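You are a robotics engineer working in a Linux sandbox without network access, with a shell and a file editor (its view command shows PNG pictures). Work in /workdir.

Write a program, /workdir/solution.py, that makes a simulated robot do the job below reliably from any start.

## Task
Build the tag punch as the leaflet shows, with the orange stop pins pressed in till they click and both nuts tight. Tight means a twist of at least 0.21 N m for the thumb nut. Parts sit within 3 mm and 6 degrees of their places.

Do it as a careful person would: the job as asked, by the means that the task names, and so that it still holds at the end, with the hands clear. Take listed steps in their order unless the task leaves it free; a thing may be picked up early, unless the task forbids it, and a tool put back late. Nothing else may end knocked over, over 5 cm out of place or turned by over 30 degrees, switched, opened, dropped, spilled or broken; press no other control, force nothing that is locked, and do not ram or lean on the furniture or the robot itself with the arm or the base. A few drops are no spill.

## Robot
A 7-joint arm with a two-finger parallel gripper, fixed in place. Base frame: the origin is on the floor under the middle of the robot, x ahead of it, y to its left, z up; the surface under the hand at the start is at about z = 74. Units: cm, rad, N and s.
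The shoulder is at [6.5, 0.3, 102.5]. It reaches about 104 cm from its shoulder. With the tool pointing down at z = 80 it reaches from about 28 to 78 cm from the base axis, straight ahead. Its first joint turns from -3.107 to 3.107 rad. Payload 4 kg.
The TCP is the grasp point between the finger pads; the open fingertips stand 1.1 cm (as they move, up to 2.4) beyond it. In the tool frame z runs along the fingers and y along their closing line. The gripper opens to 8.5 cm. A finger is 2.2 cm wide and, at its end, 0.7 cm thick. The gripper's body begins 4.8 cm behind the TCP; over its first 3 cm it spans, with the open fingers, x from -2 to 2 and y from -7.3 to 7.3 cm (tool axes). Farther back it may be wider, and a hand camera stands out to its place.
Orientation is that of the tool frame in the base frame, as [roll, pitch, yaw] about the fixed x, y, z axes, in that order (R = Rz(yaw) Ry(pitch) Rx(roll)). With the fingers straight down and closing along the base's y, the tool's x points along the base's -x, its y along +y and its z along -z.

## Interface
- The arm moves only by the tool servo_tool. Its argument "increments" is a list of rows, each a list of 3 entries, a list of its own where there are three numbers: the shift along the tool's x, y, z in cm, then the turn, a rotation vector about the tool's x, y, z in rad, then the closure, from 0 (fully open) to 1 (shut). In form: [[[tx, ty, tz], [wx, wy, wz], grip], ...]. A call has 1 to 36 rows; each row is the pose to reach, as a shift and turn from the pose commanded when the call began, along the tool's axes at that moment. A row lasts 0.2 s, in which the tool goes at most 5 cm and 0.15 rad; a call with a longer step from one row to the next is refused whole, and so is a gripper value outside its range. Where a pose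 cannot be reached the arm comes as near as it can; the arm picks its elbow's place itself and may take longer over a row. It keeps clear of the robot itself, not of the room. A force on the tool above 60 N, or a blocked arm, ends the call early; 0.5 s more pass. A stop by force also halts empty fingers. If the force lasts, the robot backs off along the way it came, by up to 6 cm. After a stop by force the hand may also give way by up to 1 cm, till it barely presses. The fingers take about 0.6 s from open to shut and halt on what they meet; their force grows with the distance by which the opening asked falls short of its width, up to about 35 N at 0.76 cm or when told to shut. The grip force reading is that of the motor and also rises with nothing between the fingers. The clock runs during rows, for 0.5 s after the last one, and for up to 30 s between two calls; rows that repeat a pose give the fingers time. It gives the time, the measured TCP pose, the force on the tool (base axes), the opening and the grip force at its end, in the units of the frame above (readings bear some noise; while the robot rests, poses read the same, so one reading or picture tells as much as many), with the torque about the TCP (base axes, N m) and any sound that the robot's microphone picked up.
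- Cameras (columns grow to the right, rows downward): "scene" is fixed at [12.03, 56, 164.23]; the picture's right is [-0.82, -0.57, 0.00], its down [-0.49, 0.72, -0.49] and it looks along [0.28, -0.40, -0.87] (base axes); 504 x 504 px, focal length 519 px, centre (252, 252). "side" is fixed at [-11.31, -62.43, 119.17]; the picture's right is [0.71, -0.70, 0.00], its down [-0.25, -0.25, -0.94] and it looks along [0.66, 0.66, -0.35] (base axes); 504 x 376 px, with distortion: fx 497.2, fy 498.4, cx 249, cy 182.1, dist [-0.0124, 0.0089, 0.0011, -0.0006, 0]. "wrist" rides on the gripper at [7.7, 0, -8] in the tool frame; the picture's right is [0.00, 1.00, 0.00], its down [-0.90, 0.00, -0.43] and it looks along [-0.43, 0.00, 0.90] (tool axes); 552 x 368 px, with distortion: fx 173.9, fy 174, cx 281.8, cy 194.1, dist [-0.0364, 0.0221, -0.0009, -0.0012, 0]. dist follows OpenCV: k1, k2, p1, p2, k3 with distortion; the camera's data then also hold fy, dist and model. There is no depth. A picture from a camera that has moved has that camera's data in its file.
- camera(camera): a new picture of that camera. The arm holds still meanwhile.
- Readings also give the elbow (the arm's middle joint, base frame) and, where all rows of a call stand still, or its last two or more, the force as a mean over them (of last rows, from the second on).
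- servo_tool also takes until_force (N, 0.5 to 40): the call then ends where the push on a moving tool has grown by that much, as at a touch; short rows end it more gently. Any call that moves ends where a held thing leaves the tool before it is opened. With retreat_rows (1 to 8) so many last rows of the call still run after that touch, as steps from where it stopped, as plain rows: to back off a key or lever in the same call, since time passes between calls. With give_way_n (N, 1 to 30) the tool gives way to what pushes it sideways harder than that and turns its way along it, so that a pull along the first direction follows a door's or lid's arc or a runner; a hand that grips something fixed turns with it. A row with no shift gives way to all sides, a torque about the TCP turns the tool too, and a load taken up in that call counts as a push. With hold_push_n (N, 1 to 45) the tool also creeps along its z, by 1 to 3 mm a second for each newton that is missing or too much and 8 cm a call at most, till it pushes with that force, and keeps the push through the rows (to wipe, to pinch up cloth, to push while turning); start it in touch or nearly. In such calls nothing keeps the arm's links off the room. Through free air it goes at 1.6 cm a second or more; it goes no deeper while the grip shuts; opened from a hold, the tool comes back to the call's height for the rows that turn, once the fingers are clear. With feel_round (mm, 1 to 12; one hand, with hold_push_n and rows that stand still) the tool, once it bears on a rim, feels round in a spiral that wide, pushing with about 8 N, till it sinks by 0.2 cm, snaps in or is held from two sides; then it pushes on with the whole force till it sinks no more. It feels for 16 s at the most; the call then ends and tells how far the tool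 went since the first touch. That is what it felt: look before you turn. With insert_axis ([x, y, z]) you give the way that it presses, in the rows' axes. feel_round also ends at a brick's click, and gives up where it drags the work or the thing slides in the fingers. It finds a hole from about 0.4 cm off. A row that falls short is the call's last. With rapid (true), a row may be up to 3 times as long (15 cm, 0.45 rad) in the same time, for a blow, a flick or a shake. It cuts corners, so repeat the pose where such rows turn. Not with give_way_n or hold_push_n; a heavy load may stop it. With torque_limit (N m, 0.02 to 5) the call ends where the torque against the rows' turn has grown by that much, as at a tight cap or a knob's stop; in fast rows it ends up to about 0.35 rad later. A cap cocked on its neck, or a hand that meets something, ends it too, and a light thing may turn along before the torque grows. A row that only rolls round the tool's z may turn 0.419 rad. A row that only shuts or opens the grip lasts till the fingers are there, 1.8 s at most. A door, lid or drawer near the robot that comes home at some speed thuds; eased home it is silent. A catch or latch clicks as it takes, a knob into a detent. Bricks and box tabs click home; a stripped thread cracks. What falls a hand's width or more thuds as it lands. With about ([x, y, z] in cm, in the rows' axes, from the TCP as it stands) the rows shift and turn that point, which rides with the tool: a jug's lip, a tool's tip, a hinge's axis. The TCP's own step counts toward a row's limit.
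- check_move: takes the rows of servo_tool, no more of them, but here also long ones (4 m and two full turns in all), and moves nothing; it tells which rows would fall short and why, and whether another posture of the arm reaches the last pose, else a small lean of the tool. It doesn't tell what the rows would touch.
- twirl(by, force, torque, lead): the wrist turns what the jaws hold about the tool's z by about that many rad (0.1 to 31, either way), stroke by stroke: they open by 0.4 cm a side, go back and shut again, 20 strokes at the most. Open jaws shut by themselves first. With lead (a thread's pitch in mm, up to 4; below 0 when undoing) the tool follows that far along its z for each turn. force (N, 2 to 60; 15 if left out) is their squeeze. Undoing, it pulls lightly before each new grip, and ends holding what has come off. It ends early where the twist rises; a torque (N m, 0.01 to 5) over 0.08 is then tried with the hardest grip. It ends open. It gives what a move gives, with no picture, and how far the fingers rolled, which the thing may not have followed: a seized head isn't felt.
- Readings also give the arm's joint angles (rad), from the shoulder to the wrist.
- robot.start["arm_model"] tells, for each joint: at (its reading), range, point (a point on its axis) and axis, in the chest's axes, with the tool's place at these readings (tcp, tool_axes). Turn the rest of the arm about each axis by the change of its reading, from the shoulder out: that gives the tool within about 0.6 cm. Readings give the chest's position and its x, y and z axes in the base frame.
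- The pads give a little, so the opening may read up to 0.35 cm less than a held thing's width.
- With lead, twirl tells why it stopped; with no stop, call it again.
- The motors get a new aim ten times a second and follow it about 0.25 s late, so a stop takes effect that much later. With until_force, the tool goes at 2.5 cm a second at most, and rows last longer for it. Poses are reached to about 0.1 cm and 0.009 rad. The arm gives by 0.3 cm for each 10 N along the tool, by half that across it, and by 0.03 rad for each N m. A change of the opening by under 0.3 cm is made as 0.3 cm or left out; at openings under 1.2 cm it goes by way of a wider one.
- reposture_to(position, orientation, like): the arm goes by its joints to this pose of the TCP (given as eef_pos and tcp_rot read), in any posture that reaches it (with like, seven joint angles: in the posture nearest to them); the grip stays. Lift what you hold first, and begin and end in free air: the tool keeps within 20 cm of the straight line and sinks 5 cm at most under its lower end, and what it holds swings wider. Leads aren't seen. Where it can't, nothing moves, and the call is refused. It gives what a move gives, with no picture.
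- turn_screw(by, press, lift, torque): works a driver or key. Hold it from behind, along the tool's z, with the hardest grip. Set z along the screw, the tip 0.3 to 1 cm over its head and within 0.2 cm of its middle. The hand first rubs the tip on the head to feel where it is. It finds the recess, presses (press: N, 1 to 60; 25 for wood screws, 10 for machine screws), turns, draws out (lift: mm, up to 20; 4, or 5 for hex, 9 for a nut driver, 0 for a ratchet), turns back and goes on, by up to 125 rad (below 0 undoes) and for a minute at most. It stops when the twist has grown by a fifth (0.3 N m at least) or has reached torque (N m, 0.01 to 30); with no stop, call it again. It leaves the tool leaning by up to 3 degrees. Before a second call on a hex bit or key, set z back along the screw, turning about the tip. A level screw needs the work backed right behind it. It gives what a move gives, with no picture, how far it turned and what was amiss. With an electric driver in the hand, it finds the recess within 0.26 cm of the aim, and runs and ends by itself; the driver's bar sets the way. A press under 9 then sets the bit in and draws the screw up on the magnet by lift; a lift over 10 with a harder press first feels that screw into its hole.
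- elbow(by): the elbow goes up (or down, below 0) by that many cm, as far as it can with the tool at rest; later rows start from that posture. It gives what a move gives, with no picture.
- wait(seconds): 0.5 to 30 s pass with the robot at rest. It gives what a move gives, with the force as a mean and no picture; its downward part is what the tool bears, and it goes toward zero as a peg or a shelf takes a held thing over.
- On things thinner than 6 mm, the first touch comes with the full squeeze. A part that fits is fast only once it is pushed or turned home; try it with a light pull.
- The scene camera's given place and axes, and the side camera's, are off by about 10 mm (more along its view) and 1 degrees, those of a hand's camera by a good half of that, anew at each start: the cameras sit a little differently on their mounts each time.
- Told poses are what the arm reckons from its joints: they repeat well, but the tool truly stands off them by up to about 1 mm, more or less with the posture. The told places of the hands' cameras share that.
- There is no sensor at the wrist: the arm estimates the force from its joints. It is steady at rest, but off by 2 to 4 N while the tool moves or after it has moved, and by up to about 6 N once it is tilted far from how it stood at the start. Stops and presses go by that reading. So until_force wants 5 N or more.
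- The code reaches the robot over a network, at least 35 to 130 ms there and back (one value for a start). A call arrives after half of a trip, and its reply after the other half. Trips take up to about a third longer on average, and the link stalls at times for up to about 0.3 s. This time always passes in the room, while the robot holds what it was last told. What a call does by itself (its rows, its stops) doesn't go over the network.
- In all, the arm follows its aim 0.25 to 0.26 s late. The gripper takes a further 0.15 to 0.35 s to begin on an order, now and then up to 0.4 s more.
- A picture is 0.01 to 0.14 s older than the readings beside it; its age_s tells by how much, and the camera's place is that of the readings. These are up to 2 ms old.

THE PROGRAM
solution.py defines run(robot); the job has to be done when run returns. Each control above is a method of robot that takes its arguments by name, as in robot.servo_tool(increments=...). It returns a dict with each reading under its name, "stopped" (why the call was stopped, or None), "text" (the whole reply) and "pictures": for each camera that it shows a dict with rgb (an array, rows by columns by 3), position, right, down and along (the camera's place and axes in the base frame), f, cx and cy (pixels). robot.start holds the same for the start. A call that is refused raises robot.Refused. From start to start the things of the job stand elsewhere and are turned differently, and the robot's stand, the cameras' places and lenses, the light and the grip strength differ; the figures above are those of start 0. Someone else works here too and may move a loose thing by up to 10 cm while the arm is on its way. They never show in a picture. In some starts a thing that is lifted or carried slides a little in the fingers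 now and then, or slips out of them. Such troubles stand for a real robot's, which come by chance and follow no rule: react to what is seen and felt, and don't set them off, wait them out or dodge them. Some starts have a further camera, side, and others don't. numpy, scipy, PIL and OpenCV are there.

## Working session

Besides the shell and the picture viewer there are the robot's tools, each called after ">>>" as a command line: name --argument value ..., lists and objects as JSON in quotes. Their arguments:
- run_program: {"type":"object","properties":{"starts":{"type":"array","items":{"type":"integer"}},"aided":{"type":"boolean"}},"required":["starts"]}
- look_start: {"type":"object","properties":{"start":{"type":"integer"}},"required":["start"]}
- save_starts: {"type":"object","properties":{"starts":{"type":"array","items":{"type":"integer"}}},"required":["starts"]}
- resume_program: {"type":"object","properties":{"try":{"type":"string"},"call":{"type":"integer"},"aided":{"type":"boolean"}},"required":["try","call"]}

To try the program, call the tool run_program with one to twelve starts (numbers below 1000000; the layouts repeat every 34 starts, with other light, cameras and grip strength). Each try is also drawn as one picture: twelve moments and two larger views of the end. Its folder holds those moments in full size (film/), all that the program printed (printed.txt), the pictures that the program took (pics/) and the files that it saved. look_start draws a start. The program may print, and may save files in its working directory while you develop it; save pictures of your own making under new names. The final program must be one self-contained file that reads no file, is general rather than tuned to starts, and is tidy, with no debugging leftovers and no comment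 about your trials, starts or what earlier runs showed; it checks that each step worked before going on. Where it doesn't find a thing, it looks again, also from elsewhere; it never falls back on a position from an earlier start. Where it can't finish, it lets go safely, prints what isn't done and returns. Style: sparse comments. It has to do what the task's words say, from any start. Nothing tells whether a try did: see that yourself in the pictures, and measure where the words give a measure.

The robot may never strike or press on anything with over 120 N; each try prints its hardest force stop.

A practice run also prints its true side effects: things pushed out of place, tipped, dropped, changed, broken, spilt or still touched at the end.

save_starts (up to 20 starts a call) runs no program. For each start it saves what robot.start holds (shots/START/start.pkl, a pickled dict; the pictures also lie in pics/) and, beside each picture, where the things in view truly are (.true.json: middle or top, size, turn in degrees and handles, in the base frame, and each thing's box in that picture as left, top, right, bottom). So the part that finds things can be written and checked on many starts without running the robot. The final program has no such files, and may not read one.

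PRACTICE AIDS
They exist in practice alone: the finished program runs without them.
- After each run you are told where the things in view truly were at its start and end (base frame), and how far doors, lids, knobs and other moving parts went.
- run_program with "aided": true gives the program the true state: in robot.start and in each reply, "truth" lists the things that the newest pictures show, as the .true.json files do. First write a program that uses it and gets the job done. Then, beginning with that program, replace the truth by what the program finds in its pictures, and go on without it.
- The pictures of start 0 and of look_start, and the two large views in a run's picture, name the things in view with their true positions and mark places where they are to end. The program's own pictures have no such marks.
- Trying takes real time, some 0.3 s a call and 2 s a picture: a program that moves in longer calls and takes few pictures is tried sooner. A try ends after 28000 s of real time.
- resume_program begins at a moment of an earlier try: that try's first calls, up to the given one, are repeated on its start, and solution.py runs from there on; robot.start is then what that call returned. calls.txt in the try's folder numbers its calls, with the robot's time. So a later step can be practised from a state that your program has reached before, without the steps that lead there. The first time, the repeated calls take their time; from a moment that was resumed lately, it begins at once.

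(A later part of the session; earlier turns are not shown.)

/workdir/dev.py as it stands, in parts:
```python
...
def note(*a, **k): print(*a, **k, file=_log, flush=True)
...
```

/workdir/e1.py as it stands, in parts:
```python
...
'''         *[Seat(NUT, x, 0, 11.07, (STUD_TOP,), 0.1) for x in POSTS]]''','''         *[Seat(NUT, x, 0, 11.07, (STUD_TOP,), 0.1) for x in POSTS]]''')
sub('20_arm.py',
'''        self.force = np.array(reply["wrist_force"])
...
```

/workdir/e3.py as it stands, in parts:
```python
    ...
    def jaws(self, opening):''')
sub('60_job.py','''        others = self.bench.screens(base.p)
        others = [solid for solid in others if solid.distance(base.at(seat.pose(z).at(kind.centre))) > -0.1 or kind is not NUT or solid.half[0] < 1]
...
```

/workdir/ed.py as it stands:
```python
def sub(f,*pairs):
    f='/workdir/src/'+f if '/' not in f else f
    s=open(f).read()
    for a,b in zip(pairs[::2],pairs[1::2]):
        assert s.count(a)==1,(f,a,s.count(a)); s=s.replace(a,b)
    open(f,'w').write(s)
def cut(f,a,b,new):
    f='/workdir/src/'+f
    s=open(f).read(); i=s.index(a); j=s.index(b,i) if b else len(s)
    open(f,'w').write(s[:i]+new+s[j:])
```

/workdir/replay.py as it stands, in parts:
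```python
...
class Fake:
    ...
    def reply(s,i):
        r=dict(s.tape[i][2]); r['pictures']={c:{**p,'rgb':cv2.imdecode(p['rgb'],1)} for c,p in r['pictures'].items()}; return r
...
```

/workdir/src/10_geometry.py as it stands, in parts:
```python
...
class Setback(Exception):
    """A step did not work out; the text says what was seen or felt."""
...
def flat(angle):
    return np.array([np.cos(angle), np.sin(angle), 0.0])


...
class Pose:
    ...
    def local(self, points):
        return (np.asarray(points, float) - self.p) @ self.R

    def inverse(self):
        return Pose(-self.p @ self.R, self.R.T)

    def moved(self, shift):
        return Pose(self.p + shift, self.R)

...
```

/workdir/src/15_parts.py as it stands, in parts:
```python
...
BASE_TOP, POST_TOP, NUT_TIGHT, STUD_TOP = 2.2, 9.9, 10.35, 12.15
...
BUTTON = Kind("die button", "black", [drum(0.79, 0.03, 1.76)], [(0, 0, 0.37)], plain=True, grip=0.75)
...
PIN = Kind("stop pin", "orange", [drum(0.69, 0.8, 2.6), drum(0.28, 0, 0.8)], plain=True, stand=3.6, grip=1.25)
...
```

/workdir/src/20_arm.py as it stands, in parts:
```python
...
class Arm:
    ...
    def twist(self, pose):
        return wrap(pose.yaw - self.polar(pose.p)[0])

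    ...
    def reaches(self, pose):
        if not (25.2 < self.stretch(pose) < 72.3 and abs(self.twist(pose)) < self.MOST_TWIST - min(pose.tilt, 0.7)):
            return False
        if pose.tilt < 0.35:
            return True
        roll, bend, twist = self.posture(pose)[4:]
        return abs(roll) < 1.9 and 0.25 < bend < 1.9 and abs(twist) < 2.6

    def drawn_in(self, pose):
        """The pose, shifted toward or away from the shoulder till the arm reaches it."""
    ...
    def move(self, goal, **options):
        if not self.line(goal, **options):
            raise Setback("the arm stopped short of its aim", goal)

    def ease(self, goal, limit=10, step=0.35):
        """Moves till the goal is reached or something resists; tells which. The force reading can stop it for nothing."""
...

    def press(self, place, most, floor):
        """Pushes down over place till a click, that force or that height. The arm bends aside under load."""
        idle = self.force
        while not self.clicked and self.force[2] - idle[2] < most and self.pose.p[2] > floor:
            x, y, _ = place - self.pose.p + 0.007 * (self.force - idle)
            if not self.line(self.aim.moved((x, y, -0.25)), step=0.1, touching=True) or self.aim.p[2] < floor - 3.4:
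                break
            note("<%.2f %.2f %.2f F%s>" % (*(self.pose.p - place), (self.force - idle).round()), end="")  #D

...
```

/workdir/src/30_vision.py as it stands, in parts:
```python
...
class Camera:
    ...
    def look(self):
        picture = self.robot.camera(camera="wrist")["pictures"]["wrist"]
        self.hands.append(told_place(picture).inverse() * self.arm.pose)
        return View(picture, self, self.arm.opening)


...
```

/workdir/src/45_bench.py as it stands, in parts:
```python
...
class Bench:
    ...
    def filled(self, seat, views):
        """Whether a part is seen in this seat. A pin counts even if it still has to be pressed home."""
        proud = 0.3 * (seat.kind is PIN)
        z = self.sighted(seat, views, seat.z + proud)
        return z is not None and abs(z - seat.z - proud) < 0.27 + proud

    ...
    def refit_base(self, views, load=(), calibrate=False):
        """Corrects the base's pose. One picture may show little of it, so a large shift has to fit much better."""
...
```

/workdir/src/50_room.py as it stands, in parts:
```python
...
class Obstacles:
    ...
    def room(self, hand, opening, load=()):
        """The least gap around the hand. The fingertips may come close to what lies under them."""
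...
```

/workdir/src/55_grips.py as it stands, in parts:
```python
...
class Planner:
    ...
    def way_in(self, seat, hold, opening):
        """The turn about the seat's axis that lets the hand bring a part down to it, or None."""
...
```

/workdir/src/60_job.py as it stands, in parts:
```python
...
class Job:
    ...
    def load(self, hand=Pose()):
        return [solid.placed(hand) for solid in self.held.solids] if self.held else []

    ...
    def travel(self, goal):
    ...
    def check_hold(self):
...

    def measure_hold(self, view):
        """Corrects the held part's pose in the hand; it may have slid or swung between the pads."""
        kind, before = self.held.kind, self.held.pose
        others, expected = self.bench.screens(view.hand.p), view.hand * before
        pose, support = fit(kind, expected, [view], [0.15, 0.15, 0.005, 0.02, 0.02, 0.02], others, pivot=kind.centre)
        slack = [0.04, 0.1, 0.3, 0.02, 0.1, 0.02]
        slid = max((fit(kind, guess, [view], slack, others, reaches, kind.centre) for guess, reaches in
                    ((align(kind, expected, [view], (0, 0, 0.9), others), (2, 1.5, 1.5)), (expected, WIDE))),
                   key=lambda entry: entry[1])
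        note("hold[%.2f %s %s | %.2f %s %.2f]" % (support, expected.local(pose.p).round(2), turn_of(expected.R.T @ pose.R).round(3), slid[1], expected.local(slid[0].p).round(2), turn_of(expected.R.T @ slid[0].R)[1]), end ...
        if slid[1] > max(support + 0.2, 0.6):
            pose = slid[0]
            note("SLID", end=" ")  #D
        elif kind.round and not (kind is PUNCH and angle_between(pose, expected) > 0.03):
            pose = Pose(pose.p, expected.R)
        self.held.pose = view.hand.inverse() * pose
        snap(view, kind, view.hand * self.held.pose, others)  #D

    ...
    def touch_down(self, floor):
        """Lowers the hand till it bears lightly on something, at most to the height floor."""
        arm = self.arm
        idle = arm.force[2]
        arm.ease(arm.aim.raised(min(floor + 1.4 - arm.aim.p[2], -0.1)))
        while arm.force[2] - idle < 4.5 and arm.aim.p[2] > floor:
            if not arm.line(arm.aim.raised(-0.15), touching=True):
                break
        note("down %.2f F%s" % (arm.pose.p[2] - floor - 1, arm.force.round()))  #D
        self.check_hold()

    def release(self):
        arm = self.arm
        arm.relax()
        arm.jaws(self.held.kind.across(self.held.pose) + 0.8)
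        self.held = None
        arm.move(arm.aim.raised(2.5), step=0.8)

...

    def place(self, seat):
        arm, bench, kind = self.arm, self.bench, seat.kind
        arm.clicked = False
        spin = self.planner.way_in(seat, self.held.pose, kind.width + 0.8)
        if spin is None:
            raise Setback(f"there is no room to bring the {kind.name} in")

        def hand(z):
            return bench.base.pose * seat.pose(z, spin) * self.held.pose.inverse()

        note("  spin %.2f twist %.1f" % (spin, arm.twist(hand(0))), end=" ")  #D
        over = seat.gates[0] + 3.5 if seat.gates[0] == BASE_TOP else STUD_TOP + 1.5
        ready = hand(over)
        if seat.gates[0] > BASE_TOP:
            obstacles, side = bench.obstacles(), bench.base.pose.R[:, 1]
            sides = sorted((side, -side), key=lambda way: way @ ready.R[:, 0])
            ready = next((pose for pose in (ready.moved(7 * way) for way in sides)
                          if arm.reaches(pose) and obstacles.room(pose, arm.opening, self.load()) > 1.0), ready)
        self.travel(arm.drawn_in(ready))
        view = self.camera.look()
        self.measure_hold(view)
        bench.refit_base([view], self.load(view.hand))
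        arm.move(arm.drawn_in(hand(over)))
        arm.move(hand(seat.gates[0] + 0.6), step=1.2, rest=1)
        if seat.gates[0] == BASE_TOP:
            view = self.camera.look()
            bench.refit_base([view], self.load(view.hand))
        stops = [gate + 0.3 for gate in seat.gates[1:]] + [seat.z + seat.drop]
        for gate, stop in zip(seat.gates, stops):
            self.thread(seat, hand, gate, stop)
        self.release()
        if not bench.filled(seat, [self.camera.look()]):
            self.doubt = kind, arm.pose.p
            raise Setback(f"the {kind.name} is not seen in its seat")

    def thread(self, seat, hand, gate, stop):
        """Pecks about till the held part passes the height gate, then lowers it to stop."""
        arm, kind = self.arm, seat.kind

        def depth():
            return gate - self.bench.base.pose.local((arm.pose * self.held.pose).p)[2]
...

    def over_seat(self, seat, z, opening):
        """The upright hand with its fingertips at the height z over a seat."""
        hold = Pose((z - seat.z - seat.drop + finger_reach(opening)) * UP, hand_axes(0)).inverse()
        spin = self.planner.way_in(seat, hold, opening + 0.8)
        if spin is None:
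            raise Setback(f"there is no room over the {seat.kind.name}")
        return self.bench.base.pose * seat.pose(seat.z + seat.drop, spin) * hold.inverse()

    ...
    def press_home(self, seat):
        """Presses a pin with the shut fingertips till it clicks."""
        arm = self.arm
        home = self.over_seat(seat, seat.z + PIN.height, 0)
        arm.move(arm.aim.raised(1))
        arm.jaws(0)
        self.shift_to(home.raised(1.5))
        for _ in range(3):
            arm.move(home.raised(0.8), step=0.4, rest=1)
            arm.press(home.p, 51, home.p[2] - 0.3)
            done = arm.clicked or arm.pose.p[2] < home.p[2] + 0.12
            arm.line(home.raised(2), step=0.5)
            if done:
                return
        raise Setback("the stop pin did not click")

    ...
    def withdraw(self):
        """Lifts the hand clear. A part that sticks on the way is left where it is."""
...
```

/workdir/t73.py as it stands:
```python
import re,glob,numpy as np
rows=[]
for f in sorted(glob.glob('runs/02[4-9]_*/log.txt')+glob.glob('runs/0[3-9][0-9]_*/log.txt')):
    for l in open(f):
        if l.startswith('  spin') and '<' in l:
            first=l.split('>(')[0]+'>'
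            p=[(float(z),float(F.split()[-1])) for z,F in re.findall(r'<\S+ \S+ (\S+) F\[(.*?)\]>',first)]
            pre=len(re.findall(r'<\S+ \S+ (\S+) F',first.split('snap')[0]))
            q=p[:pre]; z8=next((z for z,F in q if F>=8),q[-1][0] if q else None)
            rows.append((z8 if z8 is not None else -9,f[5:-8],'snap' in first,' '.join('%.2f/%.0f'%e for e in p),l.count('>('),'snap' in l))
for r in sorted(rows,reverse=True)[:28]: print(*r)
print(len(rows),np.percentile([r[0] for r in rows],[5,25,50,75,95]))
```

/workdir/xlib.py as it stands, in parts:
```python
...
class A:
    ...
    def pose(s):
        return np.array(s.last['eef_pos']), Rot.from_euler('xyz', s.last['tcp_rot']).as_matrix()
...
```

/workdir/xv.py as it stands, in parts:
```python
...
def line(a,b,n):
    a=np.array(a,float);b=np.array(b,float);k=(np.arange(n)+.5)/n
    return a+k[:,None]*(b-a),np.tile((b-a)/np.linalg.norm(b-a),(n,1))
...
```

```bash
cd /workdir && grep -h -A1 "^stop pin" runs/034_start*/log.txt | grep spin | cut -c1-520 | head -20
```

```text
  spin 4.45 twist 1.3 hold[0.80 [-0.01  0.01  0.  ] [0.007 0.029 0.   ] | 0.84 [-0.09  0.02 -0.08] 0.05] base[0.68 [0.04 0.  ] -0.005] base[0.61 [-0.01 -0.01] 0.001] <0.07 0.01 -0.17 F[1. 2. 2.]><0.05 0.01 -0.33 F[2. 2. 5.]><0.05 0.03 -0.37 F[2. 2. 8.]><0.05 0.02 -0.43 F[1. 2. 9.]>{#119 heard: snap} <0.06 0.01 -0.79 F[1. 3. 8.]>(0.6 -0.6 -7.9 F14)seen[0.70 0.91 [-0.01  0.01 -0.47]] 
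  spin 4.71 twist 1.5 hold[0.63 [-0.01  0.01  0.  ] [-0.002  0.029  0.   ] | 0.80 [-0.1   0.01 -0.11] 0.04] base[0.71 [0.04 0.02] 0.004] base[0.68 [-0.01 -0.01] -0.001] <0.09 -0.01 -0.23 F[-0.  2.  4.]><0.06 -0.00 -0.31 F[-0.  2.  7.]><0.06 -0.02 -0.41 F[ 0.  2. 10.]><0.04 0.01 -0.63 F[-0. -0.  9.]>{#145 heard: snap} <0.07 0.03 -0.80 F[-1.  1. 12.]>(0.4 -1.1 -8.0 F14)seen[0.73 0.74 [-0.    0.01 -0.46]] 
  spin 1.57 twist -0.4 hold[0.82 [0.01 0.   0.  ] [ 0.001  0.028 -0.   ] | 0.88 [-0.06  0.   -0.08] 0.03] base[0.94 [0.05 0.01] 0.001] base[0.99 [0.   0.01] -0.000] <0.04 0.06 -0.10 F[-1.  0.  2.]><0.03 0.05 -0.13 F[-1.  0.  5.]><-0.00 0.05 -0.24 F[-1.  1.  6.]><-0.00 0.05 -0.27 F[-2.  0.  9.]><0.04 0.05 -0.32 F[-3.  0. 11.]><0.03 0.04 -0.36 F[-3.  0. 15.]>{#128 heard: snap} <0.02 0.01 -0.78 F[-1.  2. 12.]>(0.6 0.4 -7.8 F17)seen[0.78 0.02 [-0.01  0.01 -0.37]] 
  spin 1.57 twist -0.2 hold[0.79 [-0.02 -0.02  0.  ] [-0.003  0.02   0.   ] | 0.74 [-0.05 -0.02 -0.03] 0.02] base[0.89 [0.03 0.01] -0.002] base[1.00 [-0.06 -0.02] 0.001] <0.03 -0.01 -0.13 F[-0.  0.  2.]><0.03 0.00 -0.18 F[-1. -1.  5.]><0.03 0.02 -0.29 F[-1. -1.  6.]><0.03 0.02 -0.34 F[-2. -1. 10.]><0.04 -0.01 -0.40 F[-4. -2. 12.]>{#155 heard: snap} <0.03 0.00 -0.79 F[-1. -0.  9.]>(0.7 0.0 -7.9 F13)seen[0.86 0.09 [ 0.01  0.01 -0.41]] 
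  spin 1.57 twist 1.3 hold[0.86 [-0.06  0.03  0.  ] [-0.003  0.018  0.   ] | 0.88 [-0.06  0.04  0.02] 0.03] base[0.93 [-0.02  0.01] -0.001] base[0.98 [ 0.01 -0.01] -0.001] <-0.06 -0.04 -0.18 F[-2. -2.  3.]><-0.06 -0.04 -0.21 F[-2. -3.  7.]><-0.07 -0.02 -0.38 F[-3. -4.  9.]><-0.07 -0.02 -0.40 F[-4. -5. 13.]><-0.04 -0.01 -0.45 F[-5. -7. 17.]>{#124 heard: snap} <-0.04 -0.02 -0.84 F[-5. -7. 15.]>(0.1 0.4 -8.4 F21)seen[0.95 1.00 [ 0.01  0.01 -0.38]] 
  spin 1.57 twist 1.3 hold[0.89 [-0.08  0.04 -0.  ] [-0.001  0.014  0.   ] | 0.88 [-0.06  0.04  0.04] 0.02] base[0.93 [-0.02  0.05] 0.000] base[1.00 [ 0.02 -0.02] -0.001] <-0.01 -0.03 -0.15 F[-2. -3.  4.]><-0.01 -0.03 -0.18 F[-2. -4.  8.]><-0.03 -0.03 -0.22 F[-3. -6. 11.]><-0.02 -0.03 -0.35 F[-3. -6. 13.]><-0.02 -0.04 -0.39 F[-4. -6. 16.]><-0.01 -0.03 -0.41 F[-4. -7. 19.]><-0.03 -0.03 -0.49 F[-3. -7. 22.]>{#153 heard: snap} <-0.03 -0.05 -0.90 F[-4. -7. 21.]>(-0.1 0.5 -9.0 F26)seen[0.95 1.00 [-0.01  0.01 -0.32]] 
  spin 4.71 twist 1.4 hold[0.74 [-0.18 -0.02  0.  ] [0.004 0.024 0.   ] | 0.55 [ 0.03 -0.08  0.38] -0.01] base[0.88 [ 0.   -0.02] -0.000] base[0.88 [0.03 0.01] 0.001] <0.02 0.03 -0.15 F[ 0. -0.  3.]><0.02 0.01 -0.19 F[-1.  0.  6.]><0.02 0.04 -0.30 F[-1. -1.  9.]><0.01 0.03 -0.35 F[-1. -1. 13.]><0.00 0.01 -0.42 F[-1. -2. 17.]><0.02 0.03 -0.48 F[-2. -3. 21.]>{#123 heard: snap} <0.00 -0.00 -0.86 F[ 0.  0. 17.]>(-0.1 -0.3 -8.6 F21)seen[0.84 1.00 [-0.03 -0.   -0.33]] 
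  spin 4.71 twist 1.3 hold[0.91 [-0.08 -0.05 -0.  ] [-0.006  0.012 -0.   ] | 0.90 [-0.06 -0.05  0.03] 0.02] base[0.89 [ 0.02 -0.01] -0.002] base[0.89 [-0.05  0.02] 0.001] <-0.01 0.01 -0.22 F[-1.  0.  3.]><-0.01 0.03 -0.33 F[-2. -1.  6.]><0.00 0.01 -0.41 F[-2. -2. 10.]>{#148 heard: snap} <-0.02 0.01 -0.79 F[-3. -1.  7.]>(0.1 -0.1 -7.9 F12)seen[0.92 1.00 [-0.   -0.01 -0.32]] 
  spin 4.71 twist 0.1 hold[0.65 [-0.08 -0.01  0.  ] [-0.013  0.024 -0.   ] | 0.70 [-0.09 -0.    0.04] 0.05] base[0.89 [ 0.01 -0.02] 0.000] base[0.89 [0.01 0.  ] -0.000] <0.01 -0.04 -0.18 F[-1. -1.  4.]><-0.01 -0.05 -0.32 F[-1. -2.  7.]><-0.00 -0.02 -0.36 F[-2. -3. 11.]><-0.00 -0.03 -0.40 F[-1. -2. 14.]>{#120 heard: snap} <0.03 0.00 -0.82 F[ 0. -2. 12.]>(0.2 -0.4 -8.2 F17)seen[0.81 1.00 [ 0.   -0.01 -0.4 ]] 
  spin 4.71 twist -0.0 hold[0.74 [-0.09  0.01  0.  ] [-0.002  0.023  0.   ] | 0.63 [0.05 0.01 0.19] -0.03] base[0.89 [-0.02  0.01] 0.000] base[0.88 [ 0.01 -0.  ] -0.000] <0.02 0.02 -0.23 F[-0. -1.  4.]><0.02 0.01 -0.38 F[ 1. -0.  7.]><0.02 0.02 -0.46 F[ 1. -1. 10.]>{#145 heard: snap} <-0.01 0.01 -0.82 F[ 1. -2.  8.]>(0.2 0.2 -8.2 F12)seen[0.78 1.00 [-0.01 -0.01 -0.4 ]] 
  spin 1.57 twist -0.1 hold[0.70 [-0.08 -0.02  0.  ] [ 0.001  0.03  -0.   ] | 0.70 [-0.09 -0.01  0.01] 0.04] base[0.92 [0.01 0.01] 0.000] base[0.97 [-0.01 -0.  ] 0.001] <0.01 0.03 -0.13 F[-1. -1.  2.]><0.01 0.02 -0.18 F[-0.  0.  4.]><0.03 0.01 -0.26 F[-1. -0.  6.]><0.03 0.01 -0.31 F[-2. -1.  8.]><-0.00 -0.02 -0.35 F[-2. -2. 11.]><-0.00 -0.01 -0.40 F[-2. -4. 13.]>{#184 heard: snap} <0.02 0.03 -0.82 F[-1. -1. 11.]>(0.5 0.1 -8.2 F15)seen[0.86 0.96 [ 0.02  0.01 -0.38]] 
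  spin 1.57 twist 0.1 hold[0.68 [-0.09 -0.01  0.  ] [-0.003  0.028 -0.   ] | 0.64 [-0.09 -0.02  0.03] 0.05] base[0.94 [0.03 0.01] -0.002] base[0.99 [-0.04 -0.  ] 0.000] <0.01 0.05 -0.10 F[-1. -1.  2.]><0.00 0.04 -0.13 F[ 1. -0.  4.]><0.03 0.01 -0.16 F[-1. -0.  7.]><0.02 0.03 -0.27 F[-1. -1.  8.]><0.01 0.03 -0.29 F[-1. -1. 10.]><0.00 0.02 -0.31 F[-2. -2. 14.]><0.05 0.07 -0.38 F[-2. -3. 15.]><0.03 0.07 -0.41 F[-0. -0. 17.]>{#214 heard: snap} <0.01 0.01 -0.86 F[ 0.  1. 14.]>(0.7 -0.0 -8.7 F20)seen[0.78 0.95 [ 0.02  0.
  spin 1.57 twist 1.1 {#133 heard: thud stopped in row 11: the held thing left the tool; the commanded pose is now the measured one} 
  spin 1.57 twist -0.2 hold[0.73 [-0.01 -0.   -0.  ] [0.003 0.007 0.   ] | 0.73 [-0.02 -0.   -0.01] 0.01] base[0.94 [ 0.06 -0.02] 0.001] base[0.99 [-0.04  0.02] 0.000] <0.03 -0.00 -0.17 F[-1. -2.  4.]><0.00 -0.03 -0.27 F[ 0. -2.  5.]><0.00 -0.01 -0.38 F[ 0. -4.  8.]><0.00 -0.02 -0.40 F[-0. -3. 12.]>{#124 heard: snap} <0.00 -0.03 -0.83 F[ 0. -2. 10.]>(-0.1 -0.3 -8.3 F14)seen[0.92 1.00 [ 0.01  0.01 -0.32]] 
  spin 1.57 twist -0.1 hold[0.70 [-0.01  0.   -0.  ] [ 0.002  0.004 -0.   ] | 0.70 [-0.01  0.   -0.  ] 0.01] base[0.94 [-0.01 -0.02] -0.002] base[1.00 [ 0.01 -0.  ] 0.001] <0.02 0.02 -0.19 F[ 1. -1.  3.]><0.04 -0.00 -0.23 F[0. 0. 5.]><0.04 -0.01 -0.32 F[-1. -1.  8.]><0.02 0.02 -0.39 F[ 0. -1. 11.]>{#150 heard: snap} <0.01 -0.00 -0.75 F[ 1. -1. 10.]>(0.2 -0.2 -7.5 F14)seen[0.81 1.00 [ 0.02  0.01 -0.32]] 
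```

```bash
cd /workdir && python3 t73.py | cut -c1-220 && grep -l "did not go in" runs/0{2[5-9],3*}_start*/log.txt && grep -h -B1 "did not go in" runs/0{2[5-9],3*}_start*/log.txt | cut -c1-900
```

```text
0.01 031_start72 False 0.01/3 0.01/8 0.01/11 -0.00/16 -0.00/19 -0.00/23 -0.10/25 2 True
-0.0 034_start90 True -0.00/3 -0.00/7 -0.00/9 -0.01/14 -0.02/17 -0.96/3 1 True
-0.01 034_start90 False -0.01/4 -0.01/8 -0.01/11 -0.03/15 -0.03/19 -0.03/23 -0.27/23 -0.37/24 1 False
-0.01 032_start75 False -0.01/3 -0.01/7 -0.01/10 -0.02/15 -0.02/18 -0.02/22 -0.10/22 -0.10/26 12 False
-0.02 026_start34 True -0.01/3 -0.02/10 -0.02/14 -0.03/20 -0.65/11 -0.65/18 -1.07/13 1 True
-0.17 025_start44 True -0.02/3 -0.05/6 -0.16/6 -0.17/8 -0.20/11 -0.27/13 -0.31/16 -0.75/14 1 True
-0.18 034_start86 True -0.15/4 -0.18/8 -0.22/11 -0.35/13 -0.39/16 -0.41/19 -0.49/22 -0.90/21 1 True
-0.21 033_start82 True -0.14/2 -0.17/5 -0.21/8 -0.31/10 -0.34/14 -0.39/17 -0.42/19 -0.48/22 -0.88/21 1 True
-0.21 031_start63 True -0.18/4 -0.21/8 -0.32/10 -0.36/13 -0.41/17 -0.49/20 -0.90/17 1 True
-0.21 031_start61 False -0.10/3 -0.17/5 -0.21/8 -0.33/12 -0.38/15 -0.40/18 -0.46/20 -0.49/23 -0.55/25 1 True
-0.21 026_start53 True -0.17/4 -0.21/8 -0.34/10 -0.42/14 -0.47/19 -0.85/16 1 True
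-0.21 024_start33 False -0.13/3 -0.15/5 -0.21/8 -0.29/11 -0.31/13 -0.35/15 -0.40/18 -0.48/20 -0.51/23 -0.57/24 1 True
-0.21 024_start24 False -0.12/1 -0.18/6 -0.21/9 -0.33/11 -0.36/15 -0.38/17 -0.42/20 -0.47/24 -0.55/26 1 True
-0.23 031_start70 True -0.18/3 -0.23/8 -0.34/11 -0.41/14 -0.46/18 -0.90/14 1 True
-0.23 025_start67 False -0.18/3 -0.21/5 -0.23/8 -0.33/10 -0.42/13 -0.50/17 -0.52/18 -0.62/21 -0.72/23 1 True
-0.24 033_start78 True -0.11/2 -0.16/6 -0.24/8 -0.29/12 -0.38/14 -0.41/16 -0.44/19 -0.83/17 1 True
-0.24 026_start43 False -0.19/4 -0.24/8 -0.36/11 -0.41/14 -0.48/18 -0.53/22 -0.60/25 1 True
-0.24 025_start56 True -0.16/3 -0.21/7 -0.24/9 -0.34/12 -0.39/16 -0.43/18 -0.48/21 -0.54/24 -0.89/21 1 True
-0.24 025_start41 True -0.08/2 -0.16/6 -0.24/8 -0.29/10 -0.32/13 -0.40/16 -0.44/18 -0.81/16 1 True
-0.24 024_start32 True -0.12/3 -0.16/6 -0.24/8 -0.26/11 -0.33/14 -0.38/17 -0.44/20 -0.85/17 1 True
-0.25 033_start79 False -0.12/4 -0.15/7 -0.25/10 -0.28/13 -0.31/18 -0.36/21 -0.43/24 1 True
-0.26 026_start47 True -0.09/2 -0.15/5 -0.26/8 -0.28/10 -0.35/13 -0.39/16 -0.45/18 -0.91/16 1 True
-0.26 025_start51 True -0.10/2 -0.15/7 -0.26/8 -0.31/10 -0.37/13 -0.42/15 -0.84/12 1 True
-0.26 025_start36 True -0.17/4 -0.26/8 -0.31/12 -0.39/16 -0.46/18 -0.87/16 1 True
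-0.27 034_start89 True -0.10/2 -0.13/4 -0.16/7 -0.27/8 -0.29/10 -0.31/14 -0.38/15 -0.41/17 -0.86/14 1 True
-0.27 034_start85 True -0.10/2 -0.13/5 -0.24/6 -0.27/9 -0.32/11 -0.36/15 -0.78/12 1 True
-0.27 025_start55 True -0.06/2 -0.17/5 -0.19/7 -0.27/8 -0.30/11 -0.35/13 -0.37/16 -0.46/18 -0.51/19 -1.01/17 1 True
-0.27 025_start51 False -0.12/3 -0.17/6 -0.27/8 -0.32/11 -0.41/13 -0.46/14 -0.49/16 1 True
124 [-0.4485 -0.38   -0.34   -0.29   -0.1845]
runs/026_start43/log.txt
runs/032_start75/log.txt
runs/034_start50/log.txt
runs/034_start88/log.txt
  spin 5.50 twist 0.6 hold[0.75 [ 0.2  -0.02 -0.  ] [-0.005 -0.002  0.   ] | 0.82 [ 0.05 -0.02 -0.28] -0.01] base[0.79 [ 0.   -0.01] 0.001] (0.5 0.0 0.2 F5)(0.8 0.1 0.3 F6)(-0.5 0.4 -3.1 F-2)->7.19 F[ 0.  1. -1.] 
  SETBACK #1339 the hole punch did not go in ["stopped in row 3: the force on the tool changed by as much as was asked; the commanded pose now lies on the row's line, as far along as the tool got"]
--
  spin 1.57 twist -0.0 hold[0.61 [ 0.01 -0.03  0.  ] [ 0.001  0.015 -0.   ] | 0.66 [-0.1  -0.02 -0.1 ] 0.07] base[0.95 [ 0.01 -0.05] -0.000] base[1.00 [-0.02  0.03] 0.001] <0.01 0.01 -0.01 F[-2. -0.  3.]><-0.00 0.01 -0.01 F[-2. -1.  7.]><-0.00 0.01 -0.01 F[-3. -2. 10.]><-0.00 0.02 -0.02 F[-4. -4. 15.]><-0.00 0.01 -0.02 F[-4. -4. 18.]><-0.00 0.01 -0.02 F[-5. -5. 22.]><-0.00 0.04 -0.10 F[-4. -4. 22.]><-0.00 0.04 -0.10 F[-5. -4. 26.]>(0.7 0.4 -1.0 F33)<-0.02 -0.01 -0.11 F[-1. -1.  3.]><-0.02 -0.01 -0.11 F[-2. -3.  8.]><0.03 0.04 -0.11 F[-3. -3. 11.]><0.02 0.03 -0.11 F[-2. -3. 15.]><0.02 0.03 -0.11 F[-3. -4. 18.]><0.01 0.03 -0.11 F[-3. -4. 22.]><0.01 0.03 -0.11 F[-4. -4. 25.]>(0.6 0.7 -1.1 F28)<-0.01 -0.00 -0.13 F[-1. -1.  3.]><-0.01 -0.00 -0.13 F[-2. -2.  7.]><-0.01 -0.00 -0.13 F[-3. -4. 11.]><-0.01 -0.00 -0.13 F[-4. -4. 15.]><-0.01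 -0.00 -0.13 F[-5. -5. 18.]><-0.01 -0.00 -0.13 F[-5. -6. 22
  SETBACK #527 the stop pin did not go in []
--
  spin 3.93 twist 0.7 hold[0.62 [ 0.24 -0.03  0.  ] [ 0.002 -0.038  0.   ] | 0.68 [ 0.19 -0.03 -0.12] -0.05] base[0.77 [-0.09 -0.02] -0.004] (0.9 0.3 -0.1 F4)(0.7 0.8 -0.2 F4)(0.3 -0.0 -0.0 F4)(1.7 0.3 -0.3 F6)(-0.5 -0.0 -0.2 F6)(0.6 -1.5 -0.1 F5)(0.5 0.7 -0.1 F5)(-0.5 -0.6 -0.2 F2)(1.6 -0.5 -0.1 F4)(-0.5 1.1 -0.2 F6)(0.3 -1.6 -0.3 F3)(1.6 0.6 -0.3 F3)
  SETBACK #404 the hole punch did not go in []
--
  spin 5.50 twist 0.7 hold[0.64 [-0.14  0.05  0.  ] [0.004 0.014 0.   ] | 0.79 [-0.69  0.05  0.16] 0.16] base[0.85 [-0.    0.01] -0.000] (0.3 -0.6 -0.5 F7)(0.6 0.3 -0.4 F5)(-0.4 0.2 -0.4 F6)(1.0 -0.6 -0.4 F4)(0.2 0.9 -0.8 F5)(-0.4 -0.6 -0.5 F3)(1.1 0.1 -0.7 F3)(-1.4 0.4 -0.6 F3)(0.8 -1.5 -0.5 F4)(0.5 0.8 -0.3 F4)(-1.5 -1.1 -0.4 F4)(1.4 -0.9 -0.7 F3)
  SETBACK #466 the hole punch did not go in []
```

```bash
cd /workdir && diff -rq src bak/src_033; cat build.py ed.py; cat dev.py
```

```text
Files src/15_parts.py and bak/src_033/15_parts.py differ
Files src/40_plan.py and bak/src_033/40_plan.py differ
Files src/45_bench.py and bak/src_033/45_bench.py differ
import glob,sys
mode=sys.argv[1] if len(sys.argv)>1 else ''
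s=''.join(open(f).read() for f in sorted(glob.glob('/workdir/src/[1-8]*.py')))
if mode=='final': s=''.join(l for l in s.splitlines(True) if not l.rstrip().endswith('#D'))
else: s+=open('/workdir/dev.py').read()+(open(f'/workdir/dev_{mode}.py').read() if mode else '')
compile(s,'solution.py','exec'); open('/workdir/solution.py','w').write(s); print(mode or 'dev',len(s.splitlines()),'lines')
def sub(f,*pairs):
    f='/workdir/src/'+f if '/' not in f else f
    s=open(f).read()
    for a,b in zip(pairs[::2],pairs[1::2]):
        assert s.count(a)==1,(f,a,s.count(a)); s=s.replace(a,b)
    open(f,'w').write(s)
def cut(f,a,b,new):
    f='/workdir/src/'+f
    s=open(f).read(); i=s.index(a); j=s.index(b,i) if b else len(s)
    open(f,'w').write(s[:i]+new+s[j:])

# ---- development harness
import pickle as _pickle, traceback as _tb, time as _time
np.set_printoptions(precision=3, suppress=True, linewidth=170)
View.image = property(lambda v: 255 * v.light ** (1 / 2.2))
_tf = open('tape.pkl', 'wb')
_log = open("log.txt", "w"); _snaps = []; _tape = []
def note(*a, **k): print(*a, **k, file=_log, flush=True)
def extra(L):
    return [l[:200] for l in L['text'].split('\n') if l.split(':')[0] not in ('t','eef_pos','tcp_rot','wrist_force','ft_torque','opening','gripper_force','joint angles','elbow','chest position','chest axes') and not l.startswith('joints allow')]
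def snap(view, kind, pose, others, size=150, pad=12):
    u = view.project(view.edges(kind, pose, others)[0])
    c = view.project(pose.at(kind.body.frame.p)[None])[0]
    r = int(max(20, np.abs(u - c).max() + pad if len(u) else 0)); S = size / (2 * r)
    M = np.array([[S, 0, size / 2 - S * c[0]], [0, S, size / 2 - S * c[1]]])
    im = cv2.warpAffine(np.clip(255 * (view.image[..., ::-1] / 255) ** .8, 0, 255).astype(np.uint8), M, (size, size), flags=cv2.INTER_CUBIC)
    for w in u @ M[:, :2].T + M[:, 2]:
        if 0 <= w.min() and w.max() < size - 1: im[int(round(w[1])), int(round(w[0]))] = (255, 0, 255)
    cv2.putText(im, str(getattr(view, 'n', '')), (2, 12), 0, .4, (0, 255, 255), 1); _snaps.append(im)
class _Tape:
    def __init__(s, robot): s._r = robot; s.start = robot.start; s.Refused = robot.Refused; s.n = 0; _pickle.dump(robot.start, _tf)
    def __getattr__(s, name):
        def call(**k):
            inj = False
            if name == 'servo_tool' and _drop[0] is not None and len(k['increments']) > 1:
                rows = k['increments']
                if _drop[0] < len(rows):
                    n = _drop[0]; g = max(0, 1 - (_J[0].arm.opening + 1.6) / 8.5)
                    k = dict(increments=rows[:n] + [[a, b, g] for a, b, _ in (rows + rows[-1:] * 2)[n:n + 3]]); _drop[0] = None; inj = True
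                else: _drop[0] -= len(rows)
            try: r = getattr(s._r, name)(**k)
            except s.Refused as e: _tape.append(0); _pickle.dump((name, k, e.args), _tf); note("REFUSED", name, e); raise
            if inj: r = dict(r); r['stopped'] = 'injected drop'; r['text'] += '\nleft: injected'; _J[0].arm.closure = g
            keep = dict(r); keep['pictures'] = {c: {**p, 'rgb': cv2.imencode('.png', np.asarray(p['rgb']))[1]} for c, p in r.get('pictures', {}).items()}
            _tape.append(0); _pickle.dump((name, k, keep), _tf); _tf.flush()
            if name != 'camera':
                x = [l for l in extra(r) if l.strip()]
                if any('heard' in l or 'reach' in l or 'left' in l for l in x) or (r['stopped'] and name != 'twirl' and 'until_force' not in k): note('{#%d' % len(_tape), *x, end='} ')
            return r
        return call
_look = Camera.look
def _look2(self, *a):
    v = _look(self, *a); v.n = len(_tape); j = _J[0]; b = j.bench; P = lambda p: (p.p.copy(), p.R.copy())
    _states[v.n] = dict(mount=P(j.camera.mount), to_hand=P(j.camera.to_hand), base=b.base and P(b.base.pose), leaflet=b.leaflet and P(b.leaflet.pose), outline=b.outline, clutter=b.clutter, held=j.held and (j.held.kind.name, P(j.held.pose)), opening=j.arm.opening, fitted=[(t.kind.name, P(t.pose)) for t in b.fitted], loose=[(t.kind.name, P(t.pose)) for t in b.loose])
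    return v
_states = {}; _J = [None]; _drop = [None]; _init = Job.__init__
def _init2(s, r): _J[0] = s; _init(s, r)
Job.__init__ = _init2
Camera.look = _look2
_run = run
def run(robot):
    t0 = _time.time()
    try: _run(_Tape(robot))
    except Exception: note(_tb.format_exc()); print(_tb.format_exc()[-400:])
    finally:
        note('\nEND real %.0f s, calls %d, MB %d' % (_time.time() - t0, len(_tape), __import__('resource').getrusage(0).ru_maxrss / 1024))
        _tf.close(); _pickle.dump(_snaps, open('snaps.pkl', 'wb')); _pickle.dump(_states, open('states.pkl', 'wb'))
_SIG = {0: [12.03, 56.0, 164.23], 1: [63.21, -36.69, 148.88], 2: [40.22, -23.82, 167.94], 3: [-2.1, 71.96, 163.16], 4: [-16.23, 34.62, 166.87], 5: [66.82, -35.15, 136.95], 6: [37.06, -34.59, 157.76], 7: [69.06, -11.52, 169.62], 8: [-75.62, 57.87, 155.75], 9: [49.82, -29.99, 153.52], 10: [-39.98, 51.31, 139.27], 11: [58.96, -40.76, 188.69], 12: [-35.85, 57.8, 156.79], 13: [62.16, -19.03, 152.54], 14: [11.9, -26.58, 219.37], 15: [25.57, -68.14, 160.15], 16: [10.45, -79.93, 193.23], 17: [15.83, 83.93, 136.41], 18: [50.54, -28.41, 144.36], 19: [55.36, -23.83, 165.42], 20: [57.87, -38.87, 149.35], 21: [-71.19, 60.13, 156.6], 22: [-42.28, 79.11, 176.92], 23: [-48.56, 51.77, 141.55], 24: [-25.79, 67.01, 157.24], 25: [-36.27, 60.91, 190.57], 26: [-34.83, 65.47, 152.12], 27: [74.1, -50.3, 180.91], 28: [-58.24, 65.25, 167.89], 29: [-19.95, 47.31, 146.68], 30: [-56.57, 74.63, 177.74], 31: [64.25, -39.31, 143.26], 32: [-52.23, 45.64, 160.31], 33: [-35.67, 63.49, 160.92]}
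def start_of(robot): return min(_SIG, key=lambda s: np.abs(np.array(_SIG[s]) - robot.start["pictures"]["scene"]["position"]).sum())
```

```bash
cd /workdir && cp -r src bak/src_034 && python3 - <<'E'
from ed import *
cut('60_job.py','    def place(self, seat):','    def over_seat(','''    def place(self, seat):
        kind, self.arm.clicked = seat.kind, False
        if not self.insert(seat, False):
            note("\\n  AGAIN", end=" ")  #D
            self.withdraw()
            if not (self.held and self.insert(seat, True)):
                raise Setback(f"the {kind.name} did not go in")
        self.release()
        if not self.bench.filled(seat, [self.camera.look()]):
            self.doubt = kind, self.arm.pose.p
            raise Setback(f"the {kind.name} is not seen in its seat")

    def insert(self, seat, again):
        """Lines the held part up and lowers it; tells whether it went in. A second attempt feels about more widely."""
        arm, bench, kind = self.arm, self.bench, seat.kind
        spin = self.planner.way_in(seat, self.held.pose, kind.width + 0.8)
        if spin is None:
            raise Setback(f"there is no room to bring the {kind.name} in")

        def hand(z):
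            return bench.base.pose * seat.pose(z, spin) * self.held.pose.inverse()

        note("  spin %.2f twist %.1f" % (spin, arm.twist(hand(0))), end=" ")  #D
        over = seat.gates[0] + 3.5 if seat.gates[0] == BASE_TOP else STUD_TOP + 1.5
        ready = hand(over)
        if seat.gates[0] > BASE_TOP:
            obstacles, side = bench.obstacles(), bench.base.pose.R[:, 1]
            sides = sorted((side, -side), key=lambda way: way @ ready.R[:, 0], reverse=again)
            ready = next((pose for pose in (ready.moved(7 * way) for way in sides)
                          if arm.reaches(pose) and obstacles.room(pose, arm.opening, self.load()) > 1.0), ready)
        self.travel(arm.drawn_in(ready))
        view = self.camera.look()
        self.measure_hold(view, 0.05 if again else 0.2)
        bench.refit_base([view], self.load(view.hand))
        arm.move(arm.drawn_in(hand(over)))
        arm.move(hand(seat.gates[0] + 0.6), step=1.2, rest=1)
        if seat.gates[0] == BASE_TOP:
            view = self.camera.look()
            bench.refit_base([view], self.load(view.hand))
        stops = [gate + 0.3 for gate in seat.gates[1:]] + [seat.z + seat.drop]
        return all(self.thread(seat, hand, gate, stop, 36 if again and gate == seat.gates[0] else 12)
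                   for gate, stop in zip(seat.gates, stops))

    def thread(self, seat, hand, gate, stop, pecks):
        """Pecks about till the held part passes the height gate, then lowers it to stop; tells whether it got there."""
        arm, kind = self.arm, seat.kind

        def depth():
            return gate - self.bench.base.pose.local((arm.pose * self.held.pose).p)[2]

        for k in range(pecks):
            offset = 0.6 * seat.catch * np.sqrt(k) * flat(2.4 * k)
            arm.line(hand(gate + 0.3).moved(offset), step=0.3, rest=1)
            arm.line(hand(gate - 0.3).moved(offset), step=0.15, touching=True)
            if kind is PIN:
                arm.press(hand(gate).p + offset, 8, hand(stop).p[2])
                if depth() > 0.09:
                    arm.press(hand(gate).p + offset, min(14, 0.35 * arm.reply["gripper_force"]), hand(stop).p[2])
            self.check_hold()
            note("(%.1f %.1f %.1f F%.0f)" % (*(10 * (hand(gate) * self.held.pose).local((arm.pose * self.held.pose).p)), arm.force[2]), end="")  #D
            if kind is PIN:
                if arm.clicked or depth() > 0.22:
                    return True
            elif depth() > 0.13:
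                arrived = arm.ease(hand(stop).moved(offset), limit=10, step=0.3 if gate - stop < 1.5 else 0.5)
                note("->%.2f F%s" % (gate - depth(), arm.force.round()), end=" ")  #D
                if arrived or depth() > 0.6:
                    self.held.pose = self.held.pose.moved(-offset @ arm.pose.R)
                    return arrived or (gate == seat.gates[-1] and kind is not BUTTON)
            arm.line(hand(gate + 0.3).moved(offset), step=0.3, touching=True)
        return False

''')
sub('60_job.py','''    def measure_hold(self, view):
        """Corrects the held part's pose in the hand; it may have slid or swung between the pads."""''','''    def measure_hold(self, view, margin=0.2):
        """Corrects the held part's pose in the hand. It counts as slid or swung where that fits better by margin."""''','max(support + 0.2, 0.6)','max(support + margin, 0.6)')
E
sed -n 1,80p src/10_geometry.py; grep -h "^stop pin" runs/034_start8*/log.txt | head -3; grep -h -o "gripper_force[^,]*" -r start0/*.txt 2>/dev/null | head
```

```text
"""Builds the tag punch: finds the parts with the hand camera, then fits them in the leaflet's order."""
from dataclasses import dataclass
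from functools import cached_property

import cv2
import numpy as np
from scipy.spatial.transform import Rotation

TABLE = 74.0
UP = np.array([0.0, 0.0, 1.0])


class Setback(Exception):
    """A step did not work out; the text says what was seen or felt."""

    def __init__(self, text, hand=None):
        super().__init__(text)
        self.hand = hand  # the pose that the hand could not get to, if that was the trouble


# ---------------------------------------------------------------- geometry

def wrap(angle):
    return (angle + np.pi) % (2 * np.pi) - np.pi


def turn(vector):
    return cv2.Rodrigues(np.asarray(vector, float))[0]


def turn_of(matrix):
    return Rotation.from_matrix(matrix).as_rotvec()


def unit(vector):
    return vector / np.maximum(np.linalg.norm(vector, axis=-1, keepdims=True), 1e-9)


def flat(angle):
    return np.array([np.cos(angle), np.sin(angle), 0.0])


def apart(a, b):
    return float(np.hypot(a[0] - b[0], a[1] - b[1]))


def score_of(entry):
    return entry[0]


class Pose:
    def __init__(self, p=(0, 0, 0), R=None):
        self.p = np.array(p, float)
        self.R = np.eye(3) if R is None else np.array(R, float)

    def __mul__(self, other):
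        return Pose(self.at(other.p), self.R @ other.R)

    def at(self, points):
        return np.asarray(points, float) @ self.R.T + self.p

    def local(self, points):
        return (np.asarray(points, float) - self.p) @ self.R

    def inverse(self):
        return Pose(-self.p @ self.R, self.R.T)

    def moved(self, shift):
        return Pose(self.p + shift, self.R)

    def raised(self, by):
        return self.moved(by * UP)

    @property
    def yaw(self):
        return float(np.arctan2(self.R[1, 0], self.R[0, 0]))

    @property
    def tilt(self):
        return float(np.arccos(np.clip(abs(self.R[2, 2]), 0, 1)))
stop pin t166 #104 at [66.7 -3.7 77.6] lean 0.0/0.0 along 0.0 gap 0.70 twist 0.1 [0.96 [0.03 0.   0.  ]] [0.91 [0.   0.02 0.  ]] [0.74 [ 0.01 -0.   -0.  ]] open 1.4 held [-0.01  0.    0.02]
stop pin t202 #132 at [71.2 -3.7 77.6] lean 0.0/0.0 along 0.0 gap 0.70 twist 0.1 [0.96 [0.06 0.01 0.  ]] [0.97 [ 0.01  0.   -0.  ]] [0.79 [ 0.02  0.01 -0.  ]] open 1.4 held [0.04 0.   0.05]
stop pin t153 #100 at [46.  34.7 77.6] lean 0.0/0.0 along 0.0 gap 0.70 twist 0.1 [0.84 [-0.03 -0.04 -0.  ]] [0.79 [ 0.01  0.02 -0.  ]] [0.72 [ 0.    0.02 -0.  ]] open 1.4 held [ 0.01  0.   -0.02]
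```

```bash
cd /workdir && python3 - <<'E'
from ed import *
sub('60_job.py','''                arm.press(hand(gate).p + offset, 8, hand(stop).p[2])
                if depth() > 0.09:
                    arm.press(hand(gate).p + offset, min(14, 0.35 * arm.reply["gripper_force"]), hand(stop).p[2])
''','''                idle = arm.force
                for most in (8, min(24, 0.6 * arm.reply["gripper_force"])):
                    arm.press(hand(gate).p + offset, idle, most, hand(stop).p[2])
                    if depth() < 0.09:
                        break
''','arm.press(home.p, 51, home.p[2] - 0.3)','arm.press(home.p, arm.force, 51, home.p[2] - 0.3)')
sub('20_arm.py','''    def press(self, place, most, floor):
        """Pushes down over place till a click, that force or that height. The arm bends aside under load."""
        idle = self.force
''','''    def press(self, place, idle, most, floor):
        """Pushes down over place till a click, most above the idle force or the height floor. The arm bends aside under load."""
''')
E
python3 build.py quick; df -h /workdir | tail -1; du -sh runs
```

```text
quick 1957 lines
/dev/vda        252G  3.8G   78G   5% /
1.9G	runs
```

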